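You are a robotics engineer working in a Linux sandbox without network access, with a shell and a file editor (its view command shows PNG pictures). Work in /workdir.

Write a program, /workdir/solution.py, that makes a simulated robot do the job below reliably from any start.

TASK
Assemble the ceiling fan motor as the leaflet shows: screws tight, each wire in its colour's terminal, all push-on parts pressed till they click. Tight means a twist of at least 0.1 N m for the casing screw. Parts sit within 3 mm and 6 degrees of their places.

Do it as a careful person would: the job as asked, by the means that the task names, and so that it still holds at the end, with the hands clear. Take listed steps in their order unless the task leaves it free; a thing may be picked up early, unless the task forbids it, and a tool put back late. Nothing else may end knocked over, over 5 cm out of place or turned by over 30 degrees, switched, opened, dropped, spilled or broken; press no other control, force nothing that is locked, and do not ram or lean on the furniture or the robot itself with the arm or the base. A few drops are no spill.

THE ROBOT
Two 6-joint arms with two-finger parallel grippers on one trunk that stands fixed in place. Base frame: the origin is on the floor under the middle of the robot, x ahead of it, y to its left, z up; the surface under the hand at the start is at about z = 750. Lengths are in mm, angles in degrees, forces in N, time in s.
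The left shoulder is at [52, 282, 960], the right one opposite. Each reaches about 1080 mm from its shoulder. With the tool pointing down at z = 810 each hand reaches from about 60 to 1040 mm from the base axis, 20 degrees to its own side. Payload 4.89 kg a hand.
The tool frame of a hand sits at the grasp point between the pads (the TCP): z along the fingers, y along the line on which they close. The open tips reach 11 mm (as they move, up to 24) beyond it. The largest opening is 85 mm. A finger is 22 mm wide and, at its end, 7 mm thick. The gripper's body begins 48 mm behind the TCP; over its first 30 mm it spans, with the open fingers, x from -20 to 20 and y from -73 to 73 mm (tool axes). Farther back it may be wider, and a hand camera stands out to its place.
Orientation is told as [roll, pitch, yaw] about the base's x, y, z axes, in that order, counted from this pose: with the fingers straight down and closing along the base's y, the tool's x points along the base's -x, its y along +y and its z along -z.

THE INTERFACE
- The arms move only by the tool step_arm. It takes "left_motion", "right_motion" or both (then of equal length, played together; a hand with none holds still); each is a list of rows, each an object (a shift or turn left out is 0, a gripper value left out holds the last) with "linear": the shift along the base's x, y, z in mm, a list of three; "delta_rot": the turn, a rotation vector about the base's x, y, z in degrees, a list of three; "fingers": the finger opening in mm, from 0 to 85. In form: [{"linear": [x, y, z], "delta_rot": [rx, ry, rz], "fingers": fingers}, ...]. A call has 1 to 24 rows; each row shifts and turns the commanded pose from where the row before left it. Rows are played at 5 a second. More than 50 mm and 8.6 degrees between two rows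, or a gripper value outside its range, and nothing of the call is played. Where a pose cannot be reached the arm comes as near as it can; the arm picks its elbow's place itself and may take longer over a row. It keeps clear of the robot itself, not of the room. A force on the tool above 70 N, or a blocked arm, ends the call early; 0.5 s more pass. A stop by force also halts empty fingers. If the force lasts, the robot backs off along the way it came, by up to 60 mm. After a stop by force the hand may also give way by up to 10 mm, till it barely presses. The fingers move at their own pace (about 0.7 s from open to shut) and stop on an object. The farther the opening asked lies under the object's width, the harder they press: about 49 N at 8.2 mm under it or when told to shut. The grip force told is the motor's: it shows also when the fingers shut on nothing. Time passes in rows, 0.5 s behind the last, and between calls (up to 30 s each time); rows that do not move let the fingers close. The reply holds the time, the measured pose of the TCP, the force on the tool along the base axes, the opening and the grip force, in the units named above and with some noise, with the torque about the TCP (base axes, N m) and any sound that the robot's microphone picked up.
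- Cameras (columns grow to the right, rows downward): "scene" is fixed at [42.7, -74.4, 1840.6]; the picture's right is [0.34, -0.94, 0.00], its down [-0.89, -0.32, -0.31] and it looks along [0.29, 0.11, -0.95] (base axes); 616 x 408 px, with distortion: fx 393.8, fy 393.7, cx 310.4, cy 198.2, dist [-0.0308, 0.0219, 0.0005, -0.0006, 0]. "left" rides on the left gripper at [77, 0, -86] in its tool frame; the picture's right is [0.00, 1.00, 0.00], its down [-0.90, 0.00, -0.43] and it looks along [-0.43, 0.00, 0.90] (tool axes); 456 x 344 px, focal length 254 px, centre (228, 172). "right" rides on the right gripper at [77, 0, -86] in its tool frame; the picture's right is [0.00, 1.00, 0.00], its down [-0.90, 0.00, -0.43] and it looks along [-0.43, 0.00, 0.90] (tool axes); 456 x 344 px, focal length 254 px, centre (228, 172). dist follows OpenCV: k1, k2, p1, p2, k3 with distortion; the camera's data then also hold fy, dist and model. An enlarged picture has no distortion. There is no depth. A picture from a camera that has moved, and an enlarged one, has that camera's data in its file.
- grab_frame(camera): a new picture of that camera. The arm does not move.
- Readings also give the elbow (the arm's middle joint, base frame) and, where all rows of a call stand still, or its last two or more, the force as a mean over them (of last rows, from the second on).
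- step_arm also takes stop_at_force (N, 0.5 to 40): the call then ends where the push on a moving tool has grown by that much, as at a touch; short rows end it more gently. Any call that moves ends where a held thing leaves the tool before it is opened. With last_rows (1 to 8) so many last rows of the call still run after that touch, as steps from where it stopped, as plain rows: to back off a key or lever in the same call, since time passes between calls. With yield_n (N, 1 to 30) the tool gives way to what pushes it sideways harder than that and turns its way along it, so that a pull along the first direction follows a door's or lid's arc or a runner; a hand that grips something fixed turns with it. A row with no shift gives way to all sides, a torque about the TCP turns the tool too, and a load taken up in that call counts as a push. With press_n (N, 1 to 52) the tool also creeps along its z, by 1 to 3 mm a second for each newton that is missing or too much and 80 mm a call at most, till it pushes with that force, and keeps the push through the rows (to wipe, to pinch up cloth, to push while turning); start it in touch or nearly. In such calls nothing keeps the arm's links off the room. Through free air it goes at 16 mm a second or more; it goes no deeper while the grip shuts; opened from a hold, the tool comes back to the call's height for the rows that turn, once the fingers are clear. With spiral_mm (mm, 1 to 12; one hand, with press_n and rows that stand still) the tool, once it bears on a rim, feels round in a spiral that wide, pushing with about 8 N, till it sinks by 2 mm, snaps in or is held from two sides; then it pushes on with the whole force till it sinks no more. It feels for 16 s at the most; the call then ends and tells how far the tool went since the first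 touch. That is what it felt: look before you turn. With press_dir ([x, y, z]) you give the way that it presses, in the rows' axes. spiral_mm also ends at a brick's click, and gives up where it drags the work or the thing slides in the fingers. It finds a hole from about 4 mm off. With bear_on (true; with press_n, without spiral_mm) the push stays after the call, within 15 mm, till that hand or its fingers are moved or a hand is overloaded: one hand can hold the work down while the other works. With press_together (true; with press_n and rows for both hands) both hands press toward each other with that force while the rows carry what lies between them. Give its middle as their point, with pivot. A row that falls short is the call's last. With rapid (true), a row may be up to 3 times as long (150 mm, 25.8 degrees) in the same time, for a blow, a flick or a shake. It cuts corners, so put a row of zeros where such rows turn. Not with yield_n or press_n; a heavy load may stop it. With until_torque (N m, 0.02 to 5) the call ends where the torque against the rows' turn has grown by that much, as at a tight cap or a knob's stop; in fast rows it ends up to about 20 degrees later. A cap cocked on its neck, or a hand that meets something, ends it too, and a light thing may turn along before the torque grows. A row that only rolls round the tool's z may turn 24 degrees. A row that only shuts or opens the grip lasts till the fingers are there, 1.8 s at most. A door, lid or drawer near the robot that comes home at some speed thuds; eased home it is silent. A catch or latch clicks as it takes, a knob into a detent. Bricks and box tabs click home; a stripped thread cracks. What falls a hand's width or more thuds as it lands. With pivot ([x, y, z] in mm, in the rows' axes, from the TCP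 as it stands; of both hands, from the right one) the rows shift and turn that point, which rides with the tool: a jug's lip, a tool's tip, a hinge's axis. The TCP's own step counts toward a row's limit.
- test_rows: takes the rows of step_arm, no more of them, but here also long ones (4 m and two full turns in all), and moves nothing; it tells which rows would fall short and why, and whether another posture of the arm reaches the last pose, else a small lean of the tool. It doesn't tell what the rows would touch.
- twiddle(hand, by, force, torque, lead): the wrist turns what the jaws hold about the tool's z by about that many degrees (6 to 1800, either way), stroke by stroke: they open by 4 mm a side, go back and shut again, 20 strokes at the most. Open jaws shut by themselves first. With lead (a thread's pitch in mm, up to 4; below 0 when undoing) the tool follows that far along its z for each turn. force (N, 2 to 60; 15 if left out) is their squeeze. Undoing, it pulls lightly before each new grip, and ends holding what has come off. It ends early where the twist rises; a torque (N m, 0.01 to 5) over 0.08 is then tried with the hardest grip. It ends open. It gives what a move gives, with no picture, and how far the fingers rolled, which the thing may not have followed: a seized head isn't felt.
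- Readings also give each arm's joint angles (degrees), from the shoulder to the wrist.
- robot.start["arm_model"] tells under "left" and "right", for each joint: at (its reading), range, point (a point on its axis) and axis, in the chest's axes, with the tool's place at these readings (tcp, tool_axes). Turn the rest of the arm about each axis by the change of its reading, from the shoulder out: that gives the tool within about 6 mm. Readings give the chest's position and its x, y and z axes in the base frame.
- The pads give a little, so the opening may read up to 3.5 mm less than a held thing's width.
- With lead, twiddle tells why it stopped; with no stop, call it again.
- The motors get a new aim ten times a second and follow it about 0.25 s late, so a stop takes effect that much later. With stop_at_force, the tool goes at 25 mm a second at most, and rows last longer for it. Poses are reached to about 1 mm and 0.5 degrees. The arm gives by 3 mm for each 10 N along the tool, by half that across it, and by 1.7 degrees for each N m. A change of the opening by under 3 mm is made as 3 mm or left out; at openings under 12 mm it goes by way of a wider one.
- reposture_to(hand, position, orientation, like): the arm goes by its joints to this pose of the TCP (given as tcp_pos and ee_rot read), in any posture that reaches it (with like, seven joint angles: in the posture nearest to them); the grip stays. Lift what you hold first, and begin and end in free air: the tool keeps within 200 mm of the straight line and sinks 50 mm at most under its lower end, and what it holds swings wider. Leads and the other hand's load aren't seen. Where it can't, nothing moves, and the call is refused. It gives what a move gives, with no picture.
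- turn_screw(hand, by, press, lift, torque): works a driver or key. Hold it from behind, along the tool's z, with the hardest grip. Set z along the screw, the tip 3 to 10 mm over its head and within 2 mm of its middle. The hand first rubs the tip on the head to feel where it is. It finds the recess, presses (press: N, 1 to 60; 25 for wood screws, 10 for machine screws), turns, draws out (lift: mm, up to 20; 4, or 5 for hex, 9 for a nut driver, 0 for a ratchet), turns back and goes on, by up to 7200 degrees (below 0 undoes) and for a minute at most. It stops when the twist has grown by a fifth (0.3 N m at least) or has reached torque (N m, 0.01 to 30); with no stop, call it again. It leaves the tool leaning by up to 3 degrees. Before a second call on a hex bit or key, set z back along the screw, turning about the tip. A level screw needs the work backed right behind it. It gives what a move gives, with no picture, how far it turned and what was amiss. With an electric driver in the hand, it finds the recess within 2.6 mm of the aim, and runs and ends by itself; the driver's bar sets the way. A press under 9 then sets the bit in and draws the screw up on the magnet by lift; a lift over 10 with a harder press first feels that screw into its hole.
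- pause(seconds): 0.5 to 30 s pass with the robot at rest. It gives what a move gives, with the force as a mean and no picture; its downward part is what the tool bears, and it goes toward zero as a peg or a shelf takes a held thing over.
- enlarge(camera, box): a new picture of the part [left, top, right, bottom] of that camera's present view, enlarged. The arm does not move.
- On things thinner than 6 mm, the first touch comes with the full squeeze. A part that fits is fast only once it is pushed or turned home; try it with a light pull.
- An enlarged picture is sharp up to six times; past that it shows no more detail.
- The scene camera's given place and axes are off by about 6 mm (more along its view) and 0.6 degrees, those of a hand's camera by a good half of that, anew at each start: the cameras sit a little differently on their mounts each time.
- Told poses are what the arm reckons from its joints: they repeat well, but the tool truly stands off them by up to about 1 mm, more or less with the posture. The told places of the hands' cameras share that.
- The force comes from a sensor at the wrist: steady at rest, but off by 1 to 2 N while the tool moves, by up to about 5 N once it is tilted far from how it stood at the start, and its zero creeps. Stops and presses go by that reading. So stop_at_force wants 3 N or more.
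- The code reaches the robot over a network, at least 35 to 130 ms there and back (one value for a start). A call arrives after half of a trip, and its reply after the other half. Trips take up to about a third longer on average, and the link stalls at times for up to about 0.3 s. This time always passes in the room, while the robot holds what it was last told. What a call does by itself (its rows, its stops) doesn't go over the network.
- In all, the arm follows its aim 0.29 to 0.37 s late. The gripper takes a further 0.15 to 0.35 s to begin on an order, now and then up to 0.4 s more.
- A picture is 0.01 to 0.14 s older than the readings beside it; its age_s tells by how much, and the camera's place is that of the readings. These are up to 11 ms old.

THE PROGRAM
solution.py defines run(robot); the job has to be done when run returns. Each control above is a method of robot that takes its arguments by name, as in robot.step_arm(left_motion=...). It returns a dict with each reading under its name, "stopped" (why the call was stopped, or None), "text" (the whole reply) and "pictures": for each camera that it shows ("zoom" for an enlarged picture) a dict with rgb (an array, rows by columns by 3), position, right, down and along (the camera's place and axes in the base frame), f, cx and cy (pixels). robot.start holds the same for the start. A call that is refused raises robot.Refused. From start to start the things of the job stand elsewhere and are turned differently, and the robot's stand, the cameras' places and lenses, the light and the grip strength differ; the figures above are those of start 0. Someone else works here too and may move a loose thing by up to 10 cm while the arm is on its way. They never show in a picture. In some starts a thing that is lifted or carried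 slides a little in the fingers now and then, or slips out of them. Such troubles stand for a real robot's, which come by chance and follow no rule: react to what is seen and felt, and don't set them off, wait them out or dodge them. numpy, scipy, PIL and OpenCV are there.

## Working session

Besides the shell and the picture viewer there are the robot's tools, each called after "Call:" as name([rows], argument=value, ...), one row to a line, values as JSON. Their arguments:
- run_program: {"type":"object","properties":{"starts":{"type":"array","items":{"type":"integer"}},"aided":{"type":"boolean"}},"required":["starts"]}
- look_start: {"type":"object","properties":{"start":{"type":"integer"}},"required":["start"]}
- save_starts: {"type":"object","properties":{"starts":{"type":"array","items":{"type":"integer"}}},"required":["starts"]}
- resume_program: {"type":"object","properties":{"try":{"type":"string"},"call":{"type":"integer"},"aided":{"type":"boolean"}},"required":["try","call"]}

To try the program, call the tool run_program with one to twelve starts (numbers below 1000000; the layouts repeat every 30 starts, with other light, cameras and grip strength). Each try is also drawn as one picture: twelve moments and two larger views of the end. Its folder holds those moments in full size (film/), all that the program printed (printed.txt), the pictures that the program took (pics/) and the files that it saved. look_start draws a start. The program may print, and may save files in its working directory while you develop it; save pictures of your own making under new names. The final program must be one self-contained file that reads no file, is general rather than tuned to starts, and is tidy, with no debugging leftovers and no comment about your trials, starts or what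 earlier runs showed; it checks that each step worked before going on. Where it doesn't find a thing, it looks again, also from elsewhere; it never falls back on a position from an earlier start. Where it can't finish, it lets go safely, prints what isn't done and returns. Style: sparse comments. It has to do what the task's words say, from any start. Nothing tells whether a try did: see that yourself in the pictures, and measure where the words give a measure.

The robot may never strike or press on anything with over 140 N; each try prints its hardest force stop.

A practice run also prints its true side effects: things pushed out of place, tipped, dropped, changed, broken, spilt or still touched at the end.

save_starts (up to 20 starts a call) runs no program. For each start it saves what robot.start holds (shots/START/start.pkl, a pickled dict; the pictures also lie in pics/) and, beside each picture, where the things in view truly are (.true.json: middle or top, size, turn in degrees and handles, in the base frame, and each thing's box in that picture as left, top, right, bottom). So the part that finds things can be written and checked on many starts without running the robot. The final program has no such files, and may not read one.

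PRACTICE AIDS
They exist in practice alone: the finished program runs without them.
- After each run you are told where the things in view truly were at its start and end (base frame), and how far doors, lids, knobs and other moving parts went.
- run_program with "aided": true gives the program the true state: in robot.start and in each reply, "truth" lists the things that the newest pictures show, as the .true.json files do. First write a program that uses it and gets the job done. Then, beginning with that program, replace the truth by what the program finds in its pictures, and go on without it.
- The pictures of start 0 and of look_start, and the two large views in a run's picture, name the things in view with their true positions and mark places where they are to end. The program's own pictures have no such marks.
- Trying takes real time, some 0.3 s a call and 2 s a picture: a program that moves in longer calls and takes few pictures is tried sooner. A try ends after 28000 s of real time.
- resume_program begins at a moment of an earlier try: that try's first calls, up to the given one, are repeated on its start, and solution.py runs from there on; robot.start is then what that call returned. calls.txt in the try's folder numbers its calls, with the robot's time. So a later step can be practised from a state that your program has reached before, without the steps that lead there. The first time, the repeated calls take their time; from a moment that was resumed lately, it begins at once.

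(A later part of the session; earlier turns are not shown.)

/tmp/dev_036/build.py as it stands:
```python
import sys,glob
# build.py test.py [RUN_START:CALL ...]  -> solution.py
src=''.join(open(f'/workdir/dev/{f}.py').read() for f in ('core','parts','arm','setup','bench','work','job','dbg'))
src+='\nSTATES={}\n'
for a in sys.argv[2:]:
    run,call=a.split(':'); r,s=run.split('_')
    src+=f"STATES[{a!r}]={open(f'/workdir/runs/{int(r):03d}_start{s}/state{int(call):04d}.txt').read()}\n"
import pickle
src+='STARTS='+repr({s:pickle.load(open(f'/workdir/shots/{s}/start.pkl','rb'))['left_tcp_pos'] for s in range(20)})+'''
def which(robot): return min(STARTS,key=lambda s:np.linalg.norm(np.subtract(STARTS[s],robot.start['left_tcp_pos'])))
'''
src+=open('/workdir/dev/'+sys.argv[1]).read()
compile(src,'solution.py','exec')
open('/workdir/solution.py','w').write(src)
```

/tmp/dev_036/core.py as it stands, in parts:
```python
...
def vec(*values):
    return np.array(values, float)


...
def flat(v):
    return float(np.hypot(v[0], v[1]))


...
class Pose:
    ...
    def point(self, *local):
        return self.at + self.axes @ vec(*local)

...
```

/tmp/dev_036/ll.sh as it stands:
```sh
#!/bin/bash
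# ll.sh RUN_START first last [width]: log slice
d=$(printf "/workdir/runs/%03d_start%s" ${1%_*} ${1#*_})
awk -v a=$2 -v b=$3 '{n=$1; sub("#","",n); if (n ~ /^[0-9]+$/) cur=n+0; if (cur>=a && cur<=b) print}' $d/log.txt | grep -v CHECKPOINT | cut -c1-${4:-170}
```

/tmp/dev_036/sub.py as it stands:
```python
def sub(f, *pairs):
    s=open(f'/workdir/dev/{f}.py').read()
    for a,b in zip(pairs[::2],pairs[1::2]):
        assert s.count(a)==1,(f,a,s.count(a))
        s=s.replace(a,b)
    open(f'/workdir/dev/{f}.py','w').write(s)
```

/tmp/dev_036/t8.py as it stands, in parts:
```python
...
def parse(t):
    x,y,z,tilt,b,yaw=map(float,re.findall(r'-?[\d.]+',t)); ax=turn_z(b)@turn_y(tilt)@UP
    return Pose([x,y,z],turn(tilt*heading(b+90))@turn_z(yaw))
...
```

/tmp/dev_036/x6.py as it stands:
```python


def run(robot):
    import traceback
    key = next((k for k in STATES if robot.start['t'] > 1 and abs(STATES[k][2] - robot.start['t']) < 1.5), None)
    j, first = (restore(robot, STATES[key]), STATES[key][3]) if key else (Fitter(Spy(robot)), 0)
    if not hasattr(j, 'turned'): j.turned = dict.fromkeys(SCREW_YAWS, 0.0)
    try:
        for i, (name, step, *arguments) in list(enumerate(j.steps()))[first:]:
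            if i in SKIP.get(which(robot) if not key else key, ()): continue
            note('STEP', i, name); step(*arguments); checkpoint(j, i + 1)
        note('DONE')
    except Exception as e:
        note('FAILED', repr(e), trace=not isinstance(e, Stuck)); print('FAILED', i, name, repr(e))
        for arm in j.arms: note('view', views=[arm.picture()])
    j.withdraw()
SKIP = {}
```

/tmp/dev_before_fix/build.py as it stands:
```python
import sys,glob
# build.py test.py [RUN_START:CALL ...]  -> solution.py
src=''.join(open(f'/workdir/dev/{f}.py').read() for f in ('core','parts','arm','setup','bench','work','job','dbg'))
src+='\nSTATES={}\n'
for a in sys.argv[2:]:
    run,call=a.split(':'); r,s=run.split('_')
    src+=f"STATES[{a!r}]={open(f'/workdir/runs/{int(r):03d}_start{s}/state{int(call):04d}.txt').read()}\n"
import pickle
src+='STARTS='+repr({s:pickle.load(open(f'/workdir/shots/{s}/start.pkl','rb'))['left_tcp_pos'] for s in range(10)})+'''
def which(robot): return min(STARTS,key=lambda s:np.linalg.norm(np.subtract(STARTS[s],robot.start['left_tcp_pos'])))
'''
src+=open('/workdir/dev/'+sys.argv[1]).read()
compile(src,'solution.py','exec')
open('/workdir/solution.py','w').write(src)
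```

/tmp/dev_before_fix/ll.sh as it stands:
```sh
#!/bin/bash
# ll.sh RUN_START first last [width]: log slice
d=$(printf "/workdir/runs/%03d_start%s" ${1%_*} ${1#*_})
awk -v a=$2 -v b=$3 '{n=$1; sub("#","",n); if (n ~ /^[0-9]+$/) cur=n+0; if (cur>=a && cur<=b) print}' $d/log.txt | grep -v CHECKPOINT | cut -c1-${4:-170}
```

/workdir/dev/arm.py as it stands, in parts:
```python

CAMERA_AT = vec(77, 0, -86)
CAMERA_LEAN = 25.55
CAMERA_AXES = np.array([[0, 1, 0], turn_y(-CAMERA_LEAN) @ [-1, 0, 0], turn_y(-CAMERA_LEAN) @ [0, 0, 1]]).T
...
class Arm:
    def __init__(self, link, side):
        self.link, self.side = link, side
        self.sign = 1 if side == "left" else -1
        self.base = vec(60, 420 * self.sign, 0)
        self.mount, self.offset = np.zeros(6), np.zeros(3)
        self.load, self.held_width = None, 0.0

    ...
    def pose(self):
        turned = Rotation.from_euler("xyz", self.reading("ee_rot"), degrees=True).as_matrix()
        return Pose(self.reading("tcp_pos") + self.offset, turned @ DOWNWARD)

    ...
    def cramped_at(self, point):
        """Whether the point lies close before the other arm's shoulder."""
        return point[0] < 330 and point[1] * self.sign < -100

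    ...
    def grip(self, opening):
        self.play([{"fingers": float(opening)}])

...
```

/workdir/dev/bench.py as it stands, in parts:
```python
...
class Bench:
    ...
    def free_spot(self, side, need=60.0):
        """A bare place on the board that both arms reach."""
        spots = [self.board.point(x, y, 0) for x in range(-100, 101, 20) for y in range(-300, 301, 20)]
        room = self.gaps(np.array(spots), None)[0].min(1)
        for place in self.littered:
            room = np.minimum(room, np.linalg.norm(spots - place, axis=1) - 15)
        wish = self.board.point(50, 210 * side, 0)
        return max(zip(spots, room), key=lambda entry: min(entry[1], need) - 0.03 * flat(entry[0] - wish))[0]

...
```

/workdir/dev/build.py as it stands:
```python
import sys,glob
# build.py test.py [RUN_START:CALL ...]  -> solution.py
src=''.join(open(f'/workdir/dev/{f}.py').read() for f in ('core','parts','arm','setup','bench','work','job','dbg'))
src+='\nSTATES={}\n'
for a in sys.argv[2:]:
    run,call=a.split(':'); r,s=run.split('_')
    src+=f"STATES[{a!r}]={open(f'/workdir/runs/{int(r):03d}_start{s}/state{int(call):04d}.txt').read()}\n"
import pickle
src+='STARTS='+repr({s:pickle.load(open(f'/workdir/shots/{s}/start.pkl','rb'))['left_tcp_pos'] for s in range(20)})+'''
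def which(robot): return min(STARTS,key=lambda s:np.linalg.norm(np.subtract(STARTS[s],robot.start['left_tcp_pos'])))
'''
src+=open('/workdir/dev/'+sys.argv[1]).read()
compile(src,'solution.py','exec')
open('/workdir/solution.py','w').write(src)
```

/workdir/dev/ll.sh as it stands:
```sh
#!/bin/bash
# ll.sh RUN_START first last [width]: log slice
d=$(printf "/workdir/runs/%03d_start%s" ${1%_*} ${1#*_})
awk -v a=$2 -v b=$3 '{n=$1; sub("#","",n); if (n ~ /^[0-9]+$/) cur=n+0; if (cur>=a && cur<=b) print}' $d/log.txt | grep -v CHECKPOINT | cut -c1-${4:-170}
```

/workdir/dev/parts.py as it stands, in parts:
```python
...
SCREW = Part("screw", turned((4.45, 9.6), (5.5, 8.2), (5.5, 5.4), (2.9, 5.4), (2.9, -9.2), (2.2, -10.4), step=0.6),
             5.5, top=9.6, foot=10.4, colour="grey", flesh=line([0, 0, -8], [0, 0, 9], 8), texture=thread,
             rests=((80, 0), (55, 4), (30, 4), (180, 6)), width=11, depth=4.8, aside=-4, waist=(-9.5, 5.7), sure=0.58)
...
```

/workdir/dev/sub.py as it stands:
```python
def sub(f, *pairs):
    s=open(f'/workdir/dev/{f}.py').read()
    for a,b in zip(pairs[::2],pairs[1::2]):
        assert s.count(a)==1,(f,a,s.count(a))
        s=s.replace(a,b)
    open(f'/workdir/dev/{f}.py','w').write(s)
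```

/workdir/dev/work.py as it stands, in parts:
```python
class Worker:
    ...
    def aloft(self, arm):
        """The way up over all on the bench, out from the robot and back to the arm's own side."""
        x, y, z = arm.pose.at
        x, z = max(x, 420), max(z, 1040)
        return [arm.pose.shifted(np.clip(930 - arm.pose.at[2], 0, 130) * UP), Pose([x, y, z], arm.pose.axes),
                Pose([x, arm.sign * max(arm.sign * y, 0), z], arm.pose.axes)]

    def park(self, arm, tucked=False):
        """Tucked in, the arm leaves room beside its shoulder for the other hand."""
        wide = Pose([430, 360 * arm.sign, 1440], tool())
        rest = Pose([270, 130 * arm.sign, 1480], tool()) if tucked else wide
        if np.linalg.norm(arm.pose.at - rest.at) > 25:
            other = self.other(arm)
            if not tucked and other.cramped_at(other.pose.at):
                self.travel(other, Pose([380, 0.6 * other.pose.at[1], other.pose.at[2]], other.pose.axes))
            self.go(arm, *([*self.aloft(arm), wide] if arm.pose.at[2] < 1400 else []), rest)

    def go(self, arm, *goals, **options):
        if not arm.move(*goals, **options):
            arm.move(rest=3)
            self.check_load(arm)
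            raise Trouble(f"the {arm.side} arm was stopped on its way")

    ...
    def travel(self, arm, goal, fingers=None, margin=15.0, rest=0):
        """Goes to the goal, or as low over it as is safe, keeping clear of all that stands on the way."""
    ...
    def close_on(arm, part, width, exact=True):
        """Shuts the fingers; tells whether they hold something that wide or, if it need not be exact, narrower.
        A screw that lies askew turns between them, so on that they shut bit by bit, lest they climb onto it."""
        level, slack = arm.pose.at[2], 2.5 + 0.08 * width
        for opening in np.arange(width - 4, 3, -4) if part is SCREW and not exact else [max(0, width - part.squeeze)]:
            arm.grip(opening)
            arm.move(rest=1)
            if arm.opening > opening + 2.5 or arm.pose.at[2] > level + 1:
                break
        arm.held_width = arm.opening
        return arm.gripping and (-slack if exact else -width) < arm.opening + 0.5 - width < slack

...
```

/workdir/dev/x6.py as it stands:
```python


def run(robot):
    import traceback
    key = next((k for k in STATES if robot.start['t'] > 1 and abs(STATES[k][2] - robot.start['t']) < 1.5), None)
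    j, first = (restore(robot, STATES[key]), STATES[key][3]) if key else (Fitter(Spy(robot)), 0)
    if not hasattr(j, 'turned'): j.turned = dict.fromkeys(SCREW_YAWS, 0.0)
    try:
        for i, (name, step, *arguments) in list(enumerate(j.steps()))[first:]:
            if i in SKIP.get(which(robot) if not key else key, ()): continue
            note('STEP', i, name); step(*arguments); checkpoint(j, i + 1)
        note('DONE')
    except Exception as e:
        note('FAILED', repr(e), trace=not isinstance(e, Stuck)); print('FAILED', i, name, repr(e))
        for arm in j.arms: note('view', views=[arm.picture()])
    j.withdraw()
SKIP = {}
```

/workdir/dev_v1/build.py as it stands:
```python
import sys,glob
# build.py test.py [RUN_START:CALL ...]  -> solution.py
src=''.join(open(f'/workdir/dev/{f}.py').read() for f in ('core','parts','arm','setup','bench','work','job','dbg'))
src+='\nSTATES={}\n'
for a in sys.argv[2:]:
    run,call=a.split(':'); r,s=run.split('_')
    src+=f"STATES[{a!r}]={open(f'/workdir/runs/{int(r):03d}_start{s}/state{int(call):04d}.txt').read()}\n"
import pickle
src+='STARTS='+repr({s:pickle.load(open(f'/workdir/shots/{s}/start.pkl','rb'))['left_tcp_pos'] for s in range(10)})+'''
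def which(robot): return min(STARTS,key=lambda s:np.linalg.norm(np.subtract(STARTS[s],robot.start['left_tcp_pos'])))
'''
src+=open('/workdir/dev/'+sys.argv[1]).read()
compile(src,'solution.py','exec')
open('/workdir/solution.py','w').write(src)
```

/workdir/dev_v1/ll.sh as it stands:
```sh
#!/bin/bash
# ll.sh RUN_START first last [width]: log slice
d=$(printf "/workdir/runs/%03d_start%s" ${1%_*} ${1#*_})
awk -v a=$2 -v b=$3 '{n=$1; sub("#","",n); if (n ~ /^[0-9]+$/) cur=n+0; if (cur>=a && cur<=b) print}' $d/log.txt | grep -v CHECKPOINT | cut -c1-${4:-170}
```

```bash
cd /workdir && python3 - <<'EOF'
exec(open('dev/sub.py').read())
sub('work',
"""        for opening in np.arange(width - 4, 3, -4) if part is SCREW and not exact else [max(0, width - part.squeeze)]:
            arm.grip(opening)
""",
"""        for opening in np.arange(width - 4, -2, -4) if part is SCREW and not exact else [width - part.squeeze]:
            arm.grip(max(0, opening))
""",
"""        x, y, z = arm.pose.at
        x, z = max(x, 420), max(z, 1040)
""",
"""        reach = arm.pose.at - arm.base
        x, y, _ = arm.base + reach * min(1, 760 / flat(reach))
        x, z = max(x, 420), max(arm.pose.at[2], 1040)
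""",
"""        if np.linalg.norm(arm.pose.at - rest.at) > 25:
            other = self.other(arm)
            if not tucked and other.cramped_at(other.pose.at):
                self.travel(other, Pose([380, 0.6 * other.pose.at[1], other.pose.at[2]], other.pose.axes))
            self.go(arm, *([*self.aloft(arm), wide] if arm.pose.at[2] < 1400 else []), rest)
""",
"""        other = self.other(arm)
        for _ in range(3):
            if np.linalg.norm(arm.pose.at - rest.at) < 25:
                return
            if not tucked and other.cramped_at(other.pose.at):
                self.travel(other, Pose([380, 0.6 * other.pose.at[1], other.pose.at[2]], other.pose.axes))
            self.go(arm, *([*self.aloft(arm), wide] if arm.pose.at[2] < 1400 else []), rest)
""")
sub('bench',
'''        """A bare place on the board that both arms reach."""
        spots = [self.board.point(x, y, 0) for x in range(-100, 101, 20) for y in range(-300, 301, 20)]
''',
'''        """A bare place on the board, in easy reach of the arm on that side."""
        spots = [self.board.point(x, y, 0) for x in range(-100, 101, 20) for y in range(-300, 301, 20)]
        spots = [spot for spot in spots if flat(spot - ARM_BASE * [1, side, 1]) < 780]
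''')
sub('arm', "self.base = vec(60, 420 * self.sign, 0)", "self.base = ARM_BASE * [1, self.sign, 1]",
"CAMERA_AT = vec(77, 0, -86)\n", "ARM_BASE = vec(60, 420, 0)\nCAMERA_AT = vec(77, 0, -86)\n")
EOF
grep -n "def spot" dev/*.py; dev/ll.sh 37_97 105 125 200; grep -E "inspect|spot screw|TROUBLE|STEP" runs/037_start97/log.txt | cut -c1-200
```

```text
dev/core.py:331:    def spot(self, row, column):
dev/parts.py:151:def spot(part, views, board, cylinders):
  105 R1  p[392.1,-72.7,836.6] r[-0.1,-0.2,-31.5] F[0.1,-0.2,-0.3] op19.5 g0 
  106 R7  f=85 p[471.6,-79.5,863.2] r[0.3,0.0,-0.3] F[-0.8,-0.5,-0.5] op85.1 g0 
  108 R6  f=85 p[405.7,-79.0,847.5] r[-0.1,0.2,0.2] F[0.6,-0.2,0.1] op85.1 g0 
#109 t187 inspect screw right <386.2,-81.8,766.6 t79.7 b134 y134.1> 0.58
   truth casing screw [387,-82,766] z[758,774] tilt 79 yaw -170
   truth casing screw [277,316,766] z[758,774] tilt 79 yaw 96
   truth casing screw [522,56,773] z[763,783] tilt 110 yaw -133
  110 R8  f=85 p[457.8,-79.1,1039.8] r[0.0,13.8,-0.3] F[-0.2,-0.1,0.5] op85.1 g0 
#113 t191 spot screw (([-80.0,-138.0] 0.55) ([-153.0,169.0] 0.33) ([-170.0,-77.0] 0.28) ([-89.0,-201.0] 0.25) ([51.0,-140.0] 0.20))
  115 R10  f=85 p[450.9,-77.5,856.7] r[0.0,0.1,0.1] F[0.2,-0.5,0.7] op85.1 g0 
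  117 R6  f=85 p[385.7,-78.6,840.9] r[0.0,0.1,0.1] F[-0.2,0.1,0.1] op85.1 g0 
#118 t199 inspect screw right <386.8,-81.6,764.6 t79.8 b135 y130.8> 0.78
   truth casing screw [387,-82,766] z[758,774] tilt 79 yaw -170
   truth casing screw [277,316,766] z[758,774] tilt 79 yaw 96
   truth casing screw [522,56,773] z[763,783] tilt 110 yaw -133
#119 t199 pick screw right <393.4,-88.2,786.9 t180.0 b0 y135.2> 5.70 17.70 1.49
  120 R7  f=18 p[394.4,-88.0,811.7] r[-0.1,-0.2,-45.0] F[-0.7,-1.0,0.2] op17.6 g0 
  121 R2 stop_at_force=5.0 p[394.4,-88.0,805.0] r[-0.1,-0.2,-44.9] F[0.5,-0.4,0.6] op17.6 g0 
  122 R2  p[393.3,-88.5,803.1] r[0.2,0.4,-44.5] F[-0.1,-0.9,0.1] op17.6 g0 
  123 R2  p[394.3,-88.7,804.0] r[-0.1,-0.3,-45.0] F[0.6,-0.4,-0.1] op17.6 g0 
  124 R11 stop_at_force=4 p[394.6,-88.2,792.0] r[-0.1,-0.3,-45.0] F[0.9,-0.2,0.2] op17.6 g0 TOUCH
  125 R1  p[393.7,-88.4,808.9] r[-0.1,0.0,-45.0] F[-0.1,0.1,-1.1] op17.6 g0 
#125 t213 TROUBLE Trouble('a finger met something beside the screw')
#54 t62 spot screwdriver (([-36.0,-402.0] 0.49) ([48.0,-424.0] 0.40))
#54 t62 spot screw (([-143.0,184.0] 0.51) ([-217.0,291.0] 0.48) ([-188.0,257.0] 0.47) ([-151.0,162.0] 0.33) ([-200.0,-19.0] 0.28))
#54 t62 STEP screw
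#60 t103 inspect screw left <329.1,241.7,766.0 t78.9 b170 y160.2> 0.74
#72 t126 STEP screw
#80 t143 inspect screw right <250.2,343.0,753.0 t79.5 b121 y122.1> 0.86
#109 t187 inspect screw right <386.2,-81.8,766.6 t79.7 b134 y134.1> 0.58
#113 t191 spot screw (([-80.0,-138.0] 0.55) ([-153.0,169.0] 0.33) ([-170.0,-77.0] 0.28) ([-89.0,-201.0] 0.25) ([51.0,-140.0] 0.20))
#118 t199 inspect screw right <386.8,-81.6,764.6 t79.8 b135 y130.8> 0.78
#125 t213 TROUBLE Trouble('a finger met something beside the screw')
#131 t219 inspect screw right <386.7,-81.6,765.5 t80.0 b135 y134.7> 0.73
#150 t261 inspect screw left <563.1,199.9,765.6 t80.1 b-91 y-95.4> 0.78
#161 t284 STEP screw
#167 t291 inspect screw left <310.1,214.1,772.0 t26.6 b-62 y-55.5> 0.50
#171 t296 spot screw (([-226.0,115.0] 0.37) ([-213.0,-19.0] 0.36) ([-163.0,-77.0] 0.35) ([-149.0,162.0] 0.35) ([-227.0,159.0] 0.34))
#176 t304 inspect screw left <247.3,181.3,760.1 t73.3 b0 y-0.5> 0.35
#183 t320 inspect screw right <257.0,21.6,744.6 t60.1 b-110 y-112.6> 0.33
#189 t328 inspect screw right <297.6,-24.5,784.5 t80.1 b15 y16.4> 0.28
#195 t343 inspect screw left <307.0,210.0,776.1 t27.4 b17 y12.6> 0.51
#206 t353 inspect screw left <247.8,209.0,757.2 t86.2 b-2 y-1.9> 0.28
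#211 t362 inspect screw left <249.5,77.7,744.3 t81.8 b-0 y-0.3> 0.30
#218 t378 inspect screw right <278.9,-13.3,775.3 t84.6 b-146 y-145.9> 0.37
#224 t386 inspect screw right <368.7,-150.9,756.7 t83.1 b-2 y-1.0> 0.29
#230 t394 inspect screw right <514.5,-82.1,779.7 t69.3 b-86 y-84.3> 0.31
#247 t414 inspect screw right <276.2,315.9,765.3 t79.7 b-139 y-146.0> 0.92
```

```bash
cd /workdir && python3 dev/build.py x6.py && python3 -c "import ast;ast.parse(open('solution.py').read())" && rm -rf /tmp/dev_038 && cp -r dev /tmp/dev_038
```

```text
(no output)
```

Call:
run_program(starts=[135,133,137,138,126,127,121,139,134,125,129,136])

```text
start 135: the program ran to its end; ended at 2208 s after 1018 calls; force stops 0; side effects: none; picture: runs/038_start135/film.png
truly, at the start (base frame, mm): fan rotor middle [640.0, -232.0, 771.0], turned 76.0 degrees; wound stator middle [354.0, -95.0, 828.0], turned -70.0 degrees; brass spacer middle [323.0, 518.0, 770.0], turned -35.0 degrees; upper fan casing middle [489.0, 385.0, 784.0], turned -65.0 degrees; stop collar middle [314.0, 260.0, 775.0], turned -90.0 degrees; red-sealed bearing middle [314.0, 455.0, 775.0], turned -90.0 degrees; blue-sealed bearing middle [314.0, 385.0, 775.0], turned -90.0 degrees; casing screw middle [273.0, 432.0, 766.0], turned 171.0 degrees; casing screw middle [273.0, 291.0, 766.0], turned 116.0 degrees; casing screw middle [342.0, 148.0, 766.0], turned 60.0 degrees; nylon terminal holder middle [326.0, 51.0, 771.0], turned -88.0 degrees; running capacitor middle [268.0, -213.0, 775.0], turned 70.0 degrees; red wire tail middle [474.0, -220.0, 798.0], turned -90.0 degrees; blue wire tail middle [384.0, -220.0, 798.0], turned -90.0 degrees; black wire tail middle [429.0,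 -220.0, 798.0], turned -90.0 degrees; rubber shaft cap middle [587.0, 45.0, 770.0], turned -86.0 degrees
truly, at the end (base frame, mm): wound stator middle [466.0, 110.0, 829.0], turned -72.0 degrees; upper fan casing middle [466.0, 110.0, 811.0], turned -91.0 degrees; stop collar middle [466.0, 110.0, 842.0], turned -90.0 degrees; blue-sealed bearing middle [466.0, 110.0, 831.0], turned -90.0 degrees; casing screw middle [423.0, 185.0, 790.0], turned 179.0 degrees; casing screw middle [421.0, 35.0, 790.0], turned -62.0 degrees; casing screw middle [553.0, 108.0, 790.0], turned -139.0 degrees; nylon terminal holder middle [466.0, 116.0, 856.0], turned -91.0 degrees; running capacitor middle [467.0, 143.0, 873.0], turned -168.0 degrees; red wire tail middle [449.0, 79.0, 887.0], turned -90.0 degrees; blue wire tail middle [465.0, 79.0, 887.0], turned -90.0 degrees; black wire tail middle [481.0, 79.0, 887.0], turned -90.0 degrees; rubber shaft cap middle [466.0, 110.0, 886.0], turned -11.0 degrees

start 133: the program ran to its end; ended at 2934 s after 1301 calls; force stops 0; side effects: none; picture: runs/038_start133/film.png
truly, at the start (base frame, mm): fan rotor middle [574.0, -105.0, 773.0], turned -90.0 degrees; wound stator middle [404.0, -95.0, 828.0], turned -70.0 degrees; brass spacer middle [296.0, 137.0, 763.0], turned -101.0 degrees; upper fan casing middle [561.0, 474.0, 784.0], turned 74.0 degrees; stop collar middle [364.0, 260.0, 775.0], turned -90.0 degrees; red-sealed bearing middle [364.0, 455.0, 775.0], turned -90.0 degrees; blue-sealed bearing middle [364.0, 385.0, 775.0], turned -90.0 degrees; casing screw middle [478.0, 314.0, 766.0], turned -123.0 degrees; casing screw middle [534.0, 231.0, 766.0], turned 23.0 degrees; nylon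 terminal holder middle [353.0, 42.0, 771.0], turned -78.0 degrees; running capacitor middle [340.0, -206.0, 775.0], turned -68.0 degrees; red wire tail middle [524.0, -220.0, 798.0], turned -90.0 degrees; blue wire tail middle [434.0, -220.0, 798.0], turned -90.0 degrees; black wire tail middle [479.0, -220.0, 798.0], turned -90.0 degrees; rubber shaft cap middle [645.0, -228.0, 770.0], turned 57.0 degrees; fan leaflet middle [802.0, 29.0, 883.0], turned -91.0 degrees
truly, at the end (base frame, mm): wound stator middle [517.0, 110.0, 829.0], turned -71.0 degrees; upper fan casing middle [518.0, 110.0, 811.0], turned 29.0 degrees; stop collar middle [517.0, 110.0, 841.0], turned -92.0 degrees; blue-sealed bearing middle [518.0, 110.0, 831.0], turned -91.0 degrees; casing screw middle [604.0, 109.0, 790.0], turned 180.0 degrees; casing screw middle [475.0, 186.0, 790.0], turned -160.0 degrees; casing screw middle [472.0, 35.0, 790.0], turned 126.0 degrees; nylon terminal holder middle [517.0, 117.0, 856.0], turned -91.0 degrees; running capacitor middle [518.0, 144.0, 872.0], turned -171.0 degrees; red wire tail middle [501.0, 80.0, 887.0], turned -91.0 degrees; blue wire tail middle [517.0, 80.0, 887.0], turned -91.0 degrees; black wire tail middle [533.0, 79.0, 887.0], turned -91.0 degrees; rubber shaft cap middle [517.0, 110.0, 886.0], turned 165.0 degrees

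start 137: the program ran to its end; ended at 2634 s after 1131 calls; force stops 0; side effects: none; picture: runs/038_start137/film.png
truly, at the start (base frame, mm): fan rotor middle [474.0, -205.0, 773.0], turned -90.0 degrees; wound stator middle [304.0, -195.0, 828.0], turned -70.0 degrees; brass spacer middle [188.0, 381.0, 761.0], turned -89.0 degrees; upper fan casing middle [494.0, 355.0, 784.0], turned -8.0 degrees; stop collar middle [264.0, 160.0, 775.0], turned -90.0 degrees; red-sealed bearing middle [264.0, 355.0, 775.0], turned -90.0 degrees; blue-sealed bearing middle [264.0, 285.0, 775.0], turned -90.0 degrees; casing screw middle [281.0, 197.0, 766.0], turned 94.0 degrees; casing screw middle [192.0, 177.0, 754.0], turned 45.0 degrees; casing screw middle [261.0, 128.0, 766.0], turned -139.0 degrees; nylon terminal holder middle [246.0, -39.0, 771.0], turned 146.0 degrees; running capacitor middle [241.0, -329.0, 776.0], turned 3.0 degrees; red wire tail middle [424.0, -320.0, 798.0], turned -90.0 degrees; blue wire tail middle [334.0, -320.0, 798.0], turned -90.0 degrees; black wire tail middle [379.0, -320.0, 798.0], turned -90.0 degrees; rubber shaft cap middle [522.0, -406.0, 770.0], turned -86.0 degrees
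truly, at the end (base frame, mm): wound stator middle [414.0, 8.0, 829.0], turned -71.0 degrees; upper fan casing middle [414.0, 8.0, 811.0], turned 30.0 degrees; stop collar middle [414.0, 8.0, 841.0], turned -140.0 degrees; blue-sealed bearing middle [414.0, 8.0, 831.0], turned -91.0 degrees; casing screw middle [501.0, 7.0, 790.0], turned -134.0 degrees; nylon terminal holder middle [415.0, 15.0, 863.0], turned -92.0 degrees; running capacitor middle [416.0, 42.0, 879.0], turned -57.0 degrees; red wire tail middle [398.0, -22.0, 895.0], turned -91.0 degrees; blue wire tail middle [553.0, -286.0, 766.0], turned 80.0 degrees; black wire tail middle [379.0, -320.0, 798.0], turned -90.0 degrees; rubber shaft cap middle [522.0, -406.0, 770.0], turned -86.0 degrees
FAILED 20 blue wire Stuck('the blue wire does not go in')

start 138: the program ran to its end; ended at 2217 s after 1014 calls; force stops 0; side effects: none; picture: runs/038_start138/film.png
truly, at the start (base frame, mm): fan rotor middle [474.0, -205.0, 773.0], turned -90.0 degrees; wound stator middle [237.0, -188.0, 824.0], turned -100.0 degrees; brass spacer middle [196.0, 335.0, 758.0], turned 66.0 degrees; upper fan casing middle [454.0, 251.0, 784.0], turned -12.0 degrees; stop collar middle [264.0, 160.0, 775.0], turned -90.0 degrees; red-sealed bearing middle [264.0, 355.0, 775.0], turned -90.0 degrees; blue-sealed bearing middle [264.0, 285.0, 775.0], turned -90.0 degrees; casing screw middle [299.0, 288.0, 766.0], turned 125.0 degrees; nylon terminal holder middle [229.0, -22.0, 771.0], turned -163.0 degrees; running capacitor middle [286.0, -346.0, 776.0], turned -162.0 degrees; red wire tail middle [424.0, -320.0, 798.0], turned -90.0 degrees; blue wire tail middle [334.0, -320.0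, 798.0], turned -90.0 degrees; black wire tail middle [379.0, -320.0, 798.0], turned -90.0 degrees; rubber shaft cap middle [577.0, -307.0, 770.0], turned 132.0 degrees; fan leaflet middle [735.0, 41.0, 883.0], turned -87.0 degrees; lower fan casing middle [414.0, 10.0, 777.0], turned -90.0 degrees
truly, at the end (base frame, mm): fan rotor middle [416.0, 10.0, 785.0], turned -61.0 degrees; wound stator middle [415.0, 10.0, 829.0], turned 170.0 degrees; brass spacer middle [415.0, 10.0, 805.0], turned 49.0 degrees; upper fan casing middle [415.0, 9.0, 811.0], turned 29.0 degrees; stop collar middle [415.0, 9.0, 842.0], turned -90.0 degrees; red-sealed bearing middle [415.0, 10.0, 772.0], turned -101.0 degrees; blue-sealed bearing middle [415.0, 9.0, 831.0], turned -90.0 degrees; casing screw middle [370.0, -65.0, 790.0], turned 161.0 degrees; casing screw middle [502.0, 9.0, 790.0], turned -136.0 degrees; casing screw middle [372.0, 86.0, 790.0], turned -175.0 degrees; nylon terminal holder middle [415.0, 16.0, 856.0], turned -90.0 degrees; running capacitor middle [415.0, 43.0, 872.0], turned -9.0 degrees; red wire tail middle [399.0, -21.0, 887.0], turned -89.0 degrees; blue wire tail middle [415.0, -21.0, 887.0], turned -89.0 degrees; black wire tail middle [431.0, -21.0, 887.0], turned -89.0 degrees; rubber shaft cap middle [415.0, 10.0, 886.0], turned -141.0 degrees

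start 126: the program ran to its end; ended at 2032 s after 938 calls; force stops 1, the hardest at 70 N; side effects: none; picture: runs/038_start126/film.png
truly, at the start (base frame, mm): fan rotor middle [474.0, -255.0, 773.0], turned -90.0 degrees; wound stator middle [304.0, -245.0, 828.0], turned -70.0 degrees; brass spacer middle [212.0, -27.0, 770.0], turned -35.0 degrees; upper fan casing middle [446.0, 292.0, 784.0], turned 164.0 degrees; stop collar middle [264.0, 110.0, 775.0], turned -90.0 degrees; red-sealed bearing middle [264.0, 305.0, 775.0], turned -90.0 degrees; blue-sealed bearing middle [264.0, 235.0, 775.0], turned -90.0 degrees; running capacitor middle [220.0, -362.0, 775.0], turned 20.0 degrees; rubber shaft cap middle [546.0, -375.0, 770.0], turned 33.0 degrees; red screwdriver middle [379.0, -445.0, 777.0], turned -180.0 degrees; fan leaflet middle [702.0, -71.0, 883.0], turned -86.0 degrees; lower fan casing middle [414.0, -40.0, 777.0], turned -90.0 degrees; fan job board middle [394.0, -40.0, 763.0], turned -90.0 degrees; new armature middle [469.0, -760.0, 828.0], turned -90.0 degrees; wooden armature block middle [469.0, -760.0, 762.0], turned -90.0 degrees
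truly, at the end (base frame, mm): fan rotor middle [416.0, -42.0, 785.0], turned -60.0 degrees; wound stator middle [415.0, -41.0, 829.0], turned -71.0 degrees; brass spacer middle [416.0, -42.0, 805.0], turned -38.0 degrees; upper fan casing middle [415.0, -42.0, 811.0], turned 149.0 degrees; stop collar middle [415.0, -42.0, 841.0], turned -107.0 degrees; red-sealed bearing middle [415.0, -41.0, 772.0], turned -90.0 degrees; blue-sealed bearing middle [415.0, -42.0, 831.0], turned -90.0 degrees; casing screw middle [371.0, -116.0, 790.0], turned 161.0 degrees; casing screw middle [372.0, 34.0, 790.0], turned -27.0 degrees; casing screw middle [502.0, -42.0, 790.0], turned -22.0 degrees; nylon terminal holder middle [415.0, -35.0, 856.0], turned -91.0 degrees; running capacitor middle [416.0, -8.0, 872.0], turned -11.0 degrees; red wire tail middle [399.0, -72.0, 887.0], turned -91.0 degrees; blue wire tail middle [415.0, -72.0, 887.0], turned -91.0 degrees; black wire tail middle [431.0, -72.0, 887.0], turned -91.0 degrees; rubber shaft cap middle [415.0, -41.0, 886.0], turned 122.0 degrees

start 127: the program ran to its end; ended at 2827 s after 1288 calls; force stops 0; side effects: none; picture: runs/038_start127/film.png
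truly, at the start (base frame, mm): fan rotor middle [524.0, -155.0, 773.0], turned -90.0 degrees; wound stator middle [289.0, -178.0, 824.0], turned -6.0 degrees; brass spacer middle [308.0, 449.0, 770.0], turned -19.0 degrees; upper fan casing middle [495.0, 429.0, 784.0], turned -21.0 degrees; stop collar middle [314.0, 210.0, 775.0], turned -90.0 degrees; red-sealed bearing middle [314.0, 405.0, 775.0], turned -90.0 degrees; blue-sealed bearing middle [314.0, 335.0, 775.0], turned -90.0 degrees; casing screw middle [251.0, 342.0, 754.0], turned -114.0 degrees; casing screw middle [277.0, 316.0, 766.0], turned 96.0 degrees; casing screw middle [330.0, 241.0, 766.0], turned -65.0 degrees; nylon terminal holder middle [276.0, -6.0, 771.0], turned 127.0 degrees; running capacitor middle [286.0, -318.0, 776.0], turned 120.0 degrees; red wire tail middle [474.0, -270.0, 798.0], turned -90.0 degrees; blue wire tail middle [384.0, -270.0, 798.0], turned -90.0 degrees; black wire tail middle [429.0, -270.0, 798.0], turned -90.0 degrees; rubber shaft cap middle [567.0, -323.0, 770.0], turned -33.0 degrees
truly, at the end (base frame, mm): wound stator middle [478.0, 156.0, 829.0], turned 52.0 degrees; upper fan casing middle [478.0, 156.0, 811.0], turned 28.0 degrees; blue-sealed bearing middle [478.0, 156.0, 831.0], turned -91.0 degrees; casing screw middle [433.0, 81.0, 790.0], turned 89.0 degrees; nylon terminal holder middle [478.0, 162.0, 856.0], turned -92.0 degrees; running capacitor middle [479.0, 190.0, 872.0], turned -1.0 degrees; red wire tail middle [461.0, 126.0, 887.0], turned -91.0 degrees; blue wire tail middle [477.0, 125.0, 887.0], turned -91.0 degrees; black wire tail middle [518.0, 24.0, 766.0], turned 96.0 degrees; rubber shaft cap middle [583.0, -226.0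, 770.0], turned -33.0 degrees
FAILED 21 black wire Stuck('the terminal holder is not seen clearly')

start 121: the program ran to its end; ended at 2578 s after 1155 calls; force stops 0; side effects: none; picture: runs/038_start121/film.png
truly, at the start (base frame, mm): fan rotor middle [474.0, -205.0, 773.0], turned -90.0 degrees; wound stator middle [304.0, -195.0, 828.0], turned -70.0 degrees; brass spacer middle [220.0, 134.0, 770.0], turned -170.0 degrees; upper fan casing middle [470.0, 376.0, 784.0], turned -179.0 degrees; stop collar middle [264.0, 160.0, 775.0], turned -90.0 degrees; red-sealed bearing middle [264.0, 355.0, 775.0], turned -90.0 degrees; blue-sealed bearing middle [264.0, 285.0, 775.0], turned -90.0 degrees; casing screw middle [290.0, 238.0, 766.0], turned 137.0 degrees; casing screw middle [200.0, -226.0, 754.0], turned -174.0 degrees; casing screw middle [230.0, 73.0, 766.0], turned -127.0 degrees; nylon terminal holder middle [253.0, -22.0, 771.0], turned -29.0 degrees; running capacitor middle [212.0, -329.0, 775.0], turned 17.0 degrees; red wire tail middle [424.0, -320.0, 798.0], turned -90.0 degrees; blue wire tail middle [334.0, -320.0, 798.0], turned -90.0 degrees; black wire tail middle [379.0, -320.0, 798.0], turned -90.0 degrees; rubber shaft cap middle [549.0, -68.0, 770.0], turned 74.0 degrees
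truly, at the end (base frame, mm): wound stator middle [413.0, 8.0, 829.0], turned -76.0 degrees; upper fan casing middle [413.0, 7.0, 811.0], turned 152.0 degrees; stop collar middle [413.0, 7.0, 841.0], turned -68.0 degrees; blue-sealed bearing middle [413.0, 7.0, 831.0], turned -88.0 degrees; casing screw middle [368.0, 82.0, 790.0], turned 4.0 degrees; casing screw middle [372.0, -69.0, 790.0], turned 74.0 degrees; casing screw middle [500.0, 9.0, 790.0], turned -144.0 degrees; nylon terminal holder middle [413.0, 14.0, 856.0], turned -89.0 degrees; running capacitor middle [413.0, 41.0, 872.0], turned 15.0 degrees; red wire tail middle [397.0, -23.0, 887.0], turned -88.0 degrees; blue wire tail middle [413.0, -23.0, 887.0], turned -87.0 degrees; black wire tail middle [429.0, -23.0, 887.0], turned -87.0 degrees; rubber shaft cap middle [413.0, 8.0, 886.0], turned 169.0 degrees

start 139: the program ran to its end; ended at 306 s after 235 calls; force stops 0; side effects: none; picture: runs/038_start139/film.png
truly, at the start (base frame, mm): fan rotor middle [581.0, -180.0, 773.0], turned -179.0 degrees; wound stator middle [404.0, -195.0, 828.0], turned -70.0 degrees; brass spacer middle [316.0, 219.0, 770.0], turned -65.0 degrees; upper fan casing middle [539.0, 285.0, 784.0], turned -65.0 degrees; stop collar middle [364.0, 160.0, 775.0], turned -90.0 degrees; red-sealed bearing middle [364.0, 355.0, 775.0], turned -90.0 degrees; blue-sealed bearing middle [364.0, 285.0, 775.0], turned -90.0 degrees; casing screw middle [297.0, 399.0, 754.0], turned 150.0 degrees; casing screw middle [314.0, 328.0, 764.0], turned -89.0 degrees; casing screw middle [348.0, 198.0, 766.0], turned 176.0 degrees; nylon terminal holder middle [305.0, -39.0, 770.0], turned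 -95.0 degrees; running capacitor middle [343.0, -333.0, 775.0], turned -130.0 degrees; red wire tail middle [524.0, -320.0, 798.0], turned -90.0 degrees; blue wire tail middle [434.0, -320.0, 798.0], turned -90.0 degrees; black wire tail middle [479.0, -320.0, 798.0], turned -90.0 degrees; rubber shaft cap middle [666.0, -334.0, 770.0], turned -92.0 degrees
truly, at the end (base frame, mm): fan rotor middle [581.0, -180.0, 773.0], turned -179.0 degrees; wound stator middle [404.0, -195.0, 828.0], turned -70.0 degrees; brass spacer middle [316.0, 219.0, 770.0], turned -65.0 degrees; upper fan casing middle [539.0, 285.0, 784.0], turned -65.0 degrees; stop collar middle [364.0, 160.0, 775.0], turned -90.0 degrees; red-sealed bearing middle [395.0, 283.0, 776.0], turned -73.0 degrees; blue-sealed bearing middle [364.0, 285.0, 775.0], turned -90.0 degrees; casing screw middle [297.0, 399.0, 754.0], turned 150.0 degrees; casing screw middle [314.0, 328.0, 764.0], turned -89.0 degrees; casing screw middle [348.0, 198.0, 766.0], turned 176.0 degrees; nylon terminal holder middle [305.0, -39.0, 770.0], turned -95.0 degrees; running capacitor middle [343.0, -333.0, 775.0], turned -130.0 degrees; red wire tail middle [524.0, -320.0, 798.0], turned -90.0 degrees; blue wire tail middle [434.0, -320.0, 798.0], turned -90.0 degrees; black wire tail middle [479.0, -320.0, 798.0], turned -90.0 degrees; rubber shaft cap middle [666.0, -334.0, 770.0], turned -92.0 degrees
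FAILED 1 red bearing Stuck('the red bearing is not to be found')

start 134: the program ran to its end; ended at 2108 s after 951 calls; force stops 0; side effects: none; picture: runs/038_start134/film.png
truly, at the start (base frame, mm): fan rotor middle [474.0, -255.0, 773.0], turned -90.0 degrees; wound stator middle [304.0, -245.0, 828.0], turned -70.0 degrees; brass spacer middle [186.0, 230.0, 761.0], turned -92.0 degrees; upper fan casing middle [462.0, 334.0, 784.0], turned 43.0 degrees; stop collar middle [264.0, 110.0, 775.0], turned -90.0 degrees; red-sealed bearing middle [264.0, 305.0, 775.0], turned -90.0 degrees; blue-sealed bearing middle [264.0, 235.0, 775.0], turned -90.0 degrees; casing screw middle [275.0, -24.0, 766.0], turned -132.0 degrees; casing screw middle [231.0, 167.0, 766.0], turned -157.0 degrees; nylon terminal holder middle [253.0, -108.0, 771.0], turned -78.0 degrees; running capacitor middle [339.0, -399.0, 776.0], turned 61.0 degrees; red wire tail middle [424.0, -370.0, 798.0], turned -90.0 degrees; blue wire tail middle [334.0, -370.0, 798.0], turned -90.0 degrees; black wire tail middle [379.0, -370.0, 798.0], turned -90.0 degrees; rubber shaft cap middle [552.0, -365.0, 770.0], turned 167.0 degrees; fan leaflet middle [694.0, -53.0, 883.0], turned -89.0 degrees
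truly, at the end (base frame, mm): fan rotor middle [415.0, -42.0, 785.0], turned -61.0 degrees; wound stator middle [415.0, -42.0, 829.0], turned -69.0 degrees; brass spacer middle [415.0, -42.0, 805.0], turned 108.0 degrees; upper fan casing middle [415.0, -42.0, 811.0], turned 30.0 degrees; stop collar middle [415.0, -42.0, 841.0], turned -91.0 degrees; red-sealed bearing middle [415.0, -41.0, 772.0], turned -91.0 degrees; blue-sealed bearing middle [415.0, -42.0, 831.0], turned -90.0 degrees; casing screw middle [502.0, -42.0, 790.0], turned -162.0 degrees; casing screw middle [372.0, 35.0, 790.0], turned -102.0 degrees; casing screw middle [371.0, -116.0, 790.0], turned 167.0 degrees; nylon terminal holder middle [415.0, -35.0, 856.0], turned -90.0 degrees; running capacitor middle [415.0, -8.0, 872.0], turned 147.0 degrees; red wire tail middle [399.0, -72.0, 887.0], turned -88.0 degrees; blue wire tail middle [415.0, -72.0, 887.0], turned -88.0 degrees; black wire tail middle [431.0, -72.0, 887.0], turned -87.0 degrees; rubber shaft cap middle [415.0, -42.0, 886.0], turned -100.0 degrees

start 125: the program ran to its end; ended at 2101 s after 950 calls; force stops 0; side effects: none; picture: runs/038_start125/film.png
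truly, at the start (base frame, mm): fan rotor middle [624.0, -155.0, 773.0], turned -90.0 degrees; wound stator middle [394.0, -167.0, 825.0], turned -34.0 degrees; brass spacer middle [370.0, 371.0, 770.0], turned 14.0 degrees; upper fan casing middle [594.0, 366.0, 784.0], turned 107.0 degrees; stop collar middle [414.0, 210.0, 775.0], turned -90.0 degrees; red-sealed bearing middle [414.0, 405.0, 775.0], turned -90.0 degrees; blue-sealed bearing middle [414.0, 335.0, 775.0], turned -90.0 degrees; casing screw middle [381.0, 277.0, 766.0], turned -127.0 degrees; casing screw middle [573.0, 204.0, 766.0], turned 155.0 degrees; casing screw middle [360.0, 248.0, 765.0], turned 180.0 degrees; nylon terminal holder middle [403.0, -8.0, 771.0], turned -78.0 degrees; running capacitor middle [371.0, -328.0, 776.0], turned -151.0 degrees; red wire tail middle [574.0, -270.0, 798.0], turned -90.0 degrees; blue wire tail middle [484.0, -270.0, 798.0], turned -90.0 degrees; black wire tail middle [529.0, -270.0, 798.0], turned -90.0 degrees; rubber shaft cap middle [667.0, -287.0, 770.0], turned -49.0 degrees
truly, at the end (base frame, mm): fan rotor middle [566.0, 60.0, 785.0], turned -120.0 degrees; wound stator middle [566.0, 60.0, 829.0], turned 39.0 degrees; brass spacer middle [567.0, 60.0, 805.0], turned 9.0 degrees; upper fan casing middle [566.0, 60.0, 811.0], turned 149.0 degrees; stop collar middle [566.0, 59.0, 842.0], turned -91.0 degrees; red-sealed bearing middle [566.0, 60.0, 772.0], turned -91.0 degrees; blue-sealed bearing middle [566.0, 60.0, 831.0], turned -96.0 degrees; casing screw middle [653.0, 58.0, 790.0], turned -154.0 degrees; casing screw middle [522.0, -15.0, 790.0], turned 121.0 degrees; casing screw middle [524.0, 135.0, 790.0], turned -21.0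 degrees; nylon terminal holder middle [567.0, 66.0, 856.0], turned -92.0 degrees; running capacitor middle [567.0, 93.0, 873.0], turned -169.0 degrees; red wire tail middle [550.0, 30.0, 887.0], turned -90.0 degrees; blue wire tail middle [566.0, 29.0, 887.0], turned -91.0 degrees; black wire tail middle [582.0, 29.0, 887.0], turned -91.0 degrees; rubber shaft cap middle [566.0, 60.0, 886.0], turned 35.0 degrees

start 129: the program ran to its end; ended at 477 s after 312 calls; force stops 0; side effects: none; picture: runs/038_start129/film.png
truly, at the start (base frame, mm): fan rotor middle [624.0, -205.0, 773.0], turned -90.0 degrees; wound stator middle [454.0, -195.0, 828.0], turned -70.0 degrees; brass spacer middle [386.0, 467.0, 761.0], turned 177.0 degrees; upper fan casing middle [608.0, 376.0, 784.0], turned 172.0 degrees; stop collar middle [414.0, 160.0, 775.0], turned -90.0 degrees; red-sealed bearing middle [414.0, 355.0, 775.0], turned -90.0 degrees; blue-sealed bearing middle [414.0, 285.0, 775.0], turned -90.0 degrees; casing screw middle [355.0, 118.0, 760.0], turned -138.0 degrees; casing screw middle [425.0, 108.0, 766.0], turned 120.0 degrees; casing screw middle [349.0, -107.0, 754.0], turned -26.0 degrees; nylon terminal holder middle [403.0, -58.0, 771.0], turned -78.0 degrees; running capacitor middle [397.0, -373.0, 775.0], turned -99.0 degrees; red wire tail middle [574.0, -320.0, 798.0], turned -90.0 degrees; rubber shaft cap middle [702.0, -334.0, 770.0], turned -20.0 degrees; red screwdriver middle [529.0, -395.0, 777.0], turned -180.0 degrees; lower fan casing middle [564.0, 10.0, 777.0], turned -90.0 degrees
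truly, at the end (base frame, mm): fan rotor middle [564.0, 10.0, 785.0], turned -60.0 degrees; wound stator middle [564.0, 10.0, 829.0], turned -71.0 degrees; brass spacer middle [381.0, 462.0, 764.0], turned 86.0 degrees; upper fan casing middle [581.0, 281.0, 784.0], turned 173.0 degrees; stop collar middle [414.0, 160.0, 775.0], turned -90.0 degrees; blue-sealed bearing middle [414.0, 285.0, 775.0], turned -90.0 degrees; casing screw middle [355.0, 118.0, 760.0], turned -138.0 degrees; casing screw middle [425.0, 108.0, 766.0], turned 120.0 degrees; casing screw middle [349.0, -107.0, 754.0], turned -43.0 degrees; nylon terminal holder middle [403.0, -58.0, 771.0], turned -78.0 degrees; running capacitor middle [397.0, -373.0, 776.0], turned 101.0 degrees; red wire tail middle [574.0, -320.0, 798.0], turned -90.0 degrees; rubber shaft cap middle [702.0, -334.0, 770.0], turned -20.0 degrees
FAILED 4 spacer Stuck('the left arm was stopped on its way')

start 136: the program ran to its end; ended at 2189 s after 1011 calls; force stops 1, the hardest at 70 N; side effects: none; picture: runs/038_start136/film.png
truly, at the start (base frame, mm): fan rotor middle [624.0, -205.0, 773.0], turned -90.0 degrees; wound stator middle [454.0, -195.0, 828.0], turned -70.0 degrees; brass spacer middle [347.0, 139.0, 758.0], turned 168.0 degrees; upper fan casing middle [602.0, 356.0, 784.0], turned -94.0 degrees; stop collar middle [414.0, 160.0, 775.0], turned -90.0 degrees; red-sealed bearing middle [414.0, 355.0, 775.0], turned -90.0 degrees; blue-sealed bearing middle [414.0, 285.0, 775.0], turned -90.0 degrees; casing screw middle [349.0, -3.0, 754.0], turned 32.0 degrees; casing screw middle [348.0, -209.0, 754.0], turned 100.0 degrees; nylon terminal holder middle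 [403.0, -58.0, 771.0], turned -78.0 degrees; running capacitor middle [381.0, -372.0, 775.0], turned 161.0 degrees; red wire tail middle [574.0, -320.0, 798.0], turned -90.0 degrees; blue wire tail middle [484.0, -320.0, 798.0], turned -90.0 degrees; black wire tail middle [529.0, -320.0, 798.0], turned -90.0 degrees; rubber shaft cap middle [689.0, -90.0, 770.0], turned 117.0 degrees; lower fan casing middle [564.0, 10.0, 777.0], turned -90.0 degrees
truly, at the end (base frame, mm): fan rotor middle [566.0, 8.0, 785.0], turned -60.0 degrees; wound stator middle [566.0, 9.0, 829.0], turned -71.0 degrees; brass spacer middle [565.0, 9.0, 805.0], turned 176.0 degrees; upper fan casing middle [566.0, 9.0, 811.0], turned -91.0 degrees; stop collar middle [566.0, 9.0, 842.0], turned -120.0 degrees; red-sealed bearing middle [566.0, 9.0, 772.0], turned -91.0 degrees; blue-sealed bearing middle [566.0, 9.0, 831.0], turned -90.0 degrees; casing screw middle [653.0, 9.0, 790.0], turned 80.0 degrees; casing screw middle [522.0, -66.0, 790.0], turned 13.0 degrees; casing screw middle [522.0, 84.0, 790.0], turned -170.0 degrees; nylon terminal holder middle [566.0, 16.0, 856.0], turned -90.0 degrees; running capacitor middle [566.0, 42.0, 873.0], turned 173.0 degrees; red wire tail middle [549.0, -22.0, 887.0], turned -88.0 degrees; blue wire tail middle [565.0, -22.0, 887.0], turned -88.0 degrees; black wire tail middle [581.0, -22.0, 887.0], turned -87.0 degrees; rubber shaft cap middle [566.0, 9.0, 886.0], turned -150.0 degrees
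```

```bash
cd /workdir; for s in 135 133 137 138 126 127 121 139 134 125 129 136; do echo "== $s"; grep -E "TROUBLE|FAILED|NOT HOME" runs/038_start$s/log.txt | cut -c1-130 | head -30; done
```

```text
== 135
#269 t394 TROUBLE Trouble('the blue bearing slipped out')
== 133
#294 t457 TROUBLE Trouble('the fingers missed the screw')
#664 t1329 TROUBLE Miss('a screw jams before its head is down')
#764 t1693 TROUBLE Miss("the bit has left the screw's recess")
#838 t1902 TROUBLE Miss("the bit has left the screw's recess")
#920 t2255 TROUBLE Miss("the bit has left the screw's recess")
#1257 t2865 TROUBLE Trouble('the fingers missed the rubber cap')
== 137
#912 t2069 TROUBLE Miss('the blue wire does not go in')
#929 t2123 TROUBLE Miss('the blue wire does not go in')
#945 t2176 TROUBLE Miss('the blue wire does not go in')
#1000 t2290 TROUBLE Miss('the blue wire does not go in')
#1017 t2345 TROUBLE Miss('the blue wire does not go in')
#1034 t2399 TROUBLE Miss('the blue wire does not go in')
#1088 t2510 TROUBLE Miss('the blue wire does not go in')
#1105 t2564 TROUBLE Miss('the blue wire does not go in')
#1122 t2618 TROUBLE Miss('the blue wire does not go in')
#1122 t2618 FAILED Stuck('the blue wire does not go in')
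== 138
#584 t1281 TROUBLE Miss("the bit has left the screw's recess")
== 126
#317 t477 TROUBLE Trouble('the fingers missed the screw')
== 127
#86 t136 TROUBLE Trouble('the red bearing slipped out')
#419 t664 TROUBLE Trouble('the screw slipped out')
#570 t1071 TROUBLE Miss("the bit has left the screw's recess")
#590 t1160 TROUBLE Miss('the bit has found no recess')
#678 t1429 TROUBLE Miss('a screw jams before its head is down')
#771 t1795 TROUBLE Miss("the bit has left the screw's recess")
#1140 t2609 TROUBLE Trouble('the black wire slipped out')
#1158 t2633 TROUBLE Miss('the terminal holder is not seen clearly')
#1176 t2660 TROUBLE Miss('the terminal holder is not seen clearly')
#1194 t2686 TROUBLE Miss('the terminal holder is not seen clearly')
#1212 t2713 TROUBLE Miss('the terminal holder is not seen clearly')
#1230 t2740 TROUBLE Miss('the terminal holder is not seen clearly')
#1248 t2766 TROUBLE Miss('the terminal holder is not seen clearly')
#1266 t2793 TROUBLE Miss('the terminal holder is not seen clearly')
#1284 t2820 TROUBLE Miss('the terminal holder is not seen clearly')
#1284 t2820 FAILED Stuck('the terminal holder is not seen clearly')
== 121
#523 t878 NOT HOME <372.9,-64.4,796.1 t2.4 b-58 y1.5>
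#627 t1276 TROUBLE Miss('a screw jams before its head is down')
#749 t1702 TROUBLE Miss('a screw jams before its head is down')
== 139
#76 t123 TROUBLE Trouble('the red bearing slipped out')
#231 t300 FAILED Stuck('the red bearing is not to be found')
== 134
== 125
#107 t174 TROUBLE Trouble('the rotor slipped out')
#602 t1513 TROUBLE Miss("the bit has left the screw's recess")
#901 t2025 TROUBLE Trouble('the right arm was stopped on its way')
== 129
#175 t271 TROUBLE Trouble('the spacer slipped out')
#210 t316 TROUBLE Trouble('the left arm was stopped on its way')
#224 t339 TROUBLE Trouble('the left arm was stopped on its way')
#238 t361 TROUBLE Trouble('the left arm was stopped on its way')
#252 t384 TROUBLE Trouble('the left arm was stopped on its way')
#266 t407 TROUBLE Trouble('the left arm was stopped on its way')
#280 t429 TROUBLE Trouble('the left arm was stopped on its way')
#294 t452 TROUBLE Trouble('the left arm was stopped on its way')
#308 t474 TROUBLE Trouble('the left arm was stopped on its way')
#308 t474 FAILED Stuck('the left arm was stopped on its way')
== 136
#526 t1015 TROUBLE Miss("the bit has left the screw's recess")
```

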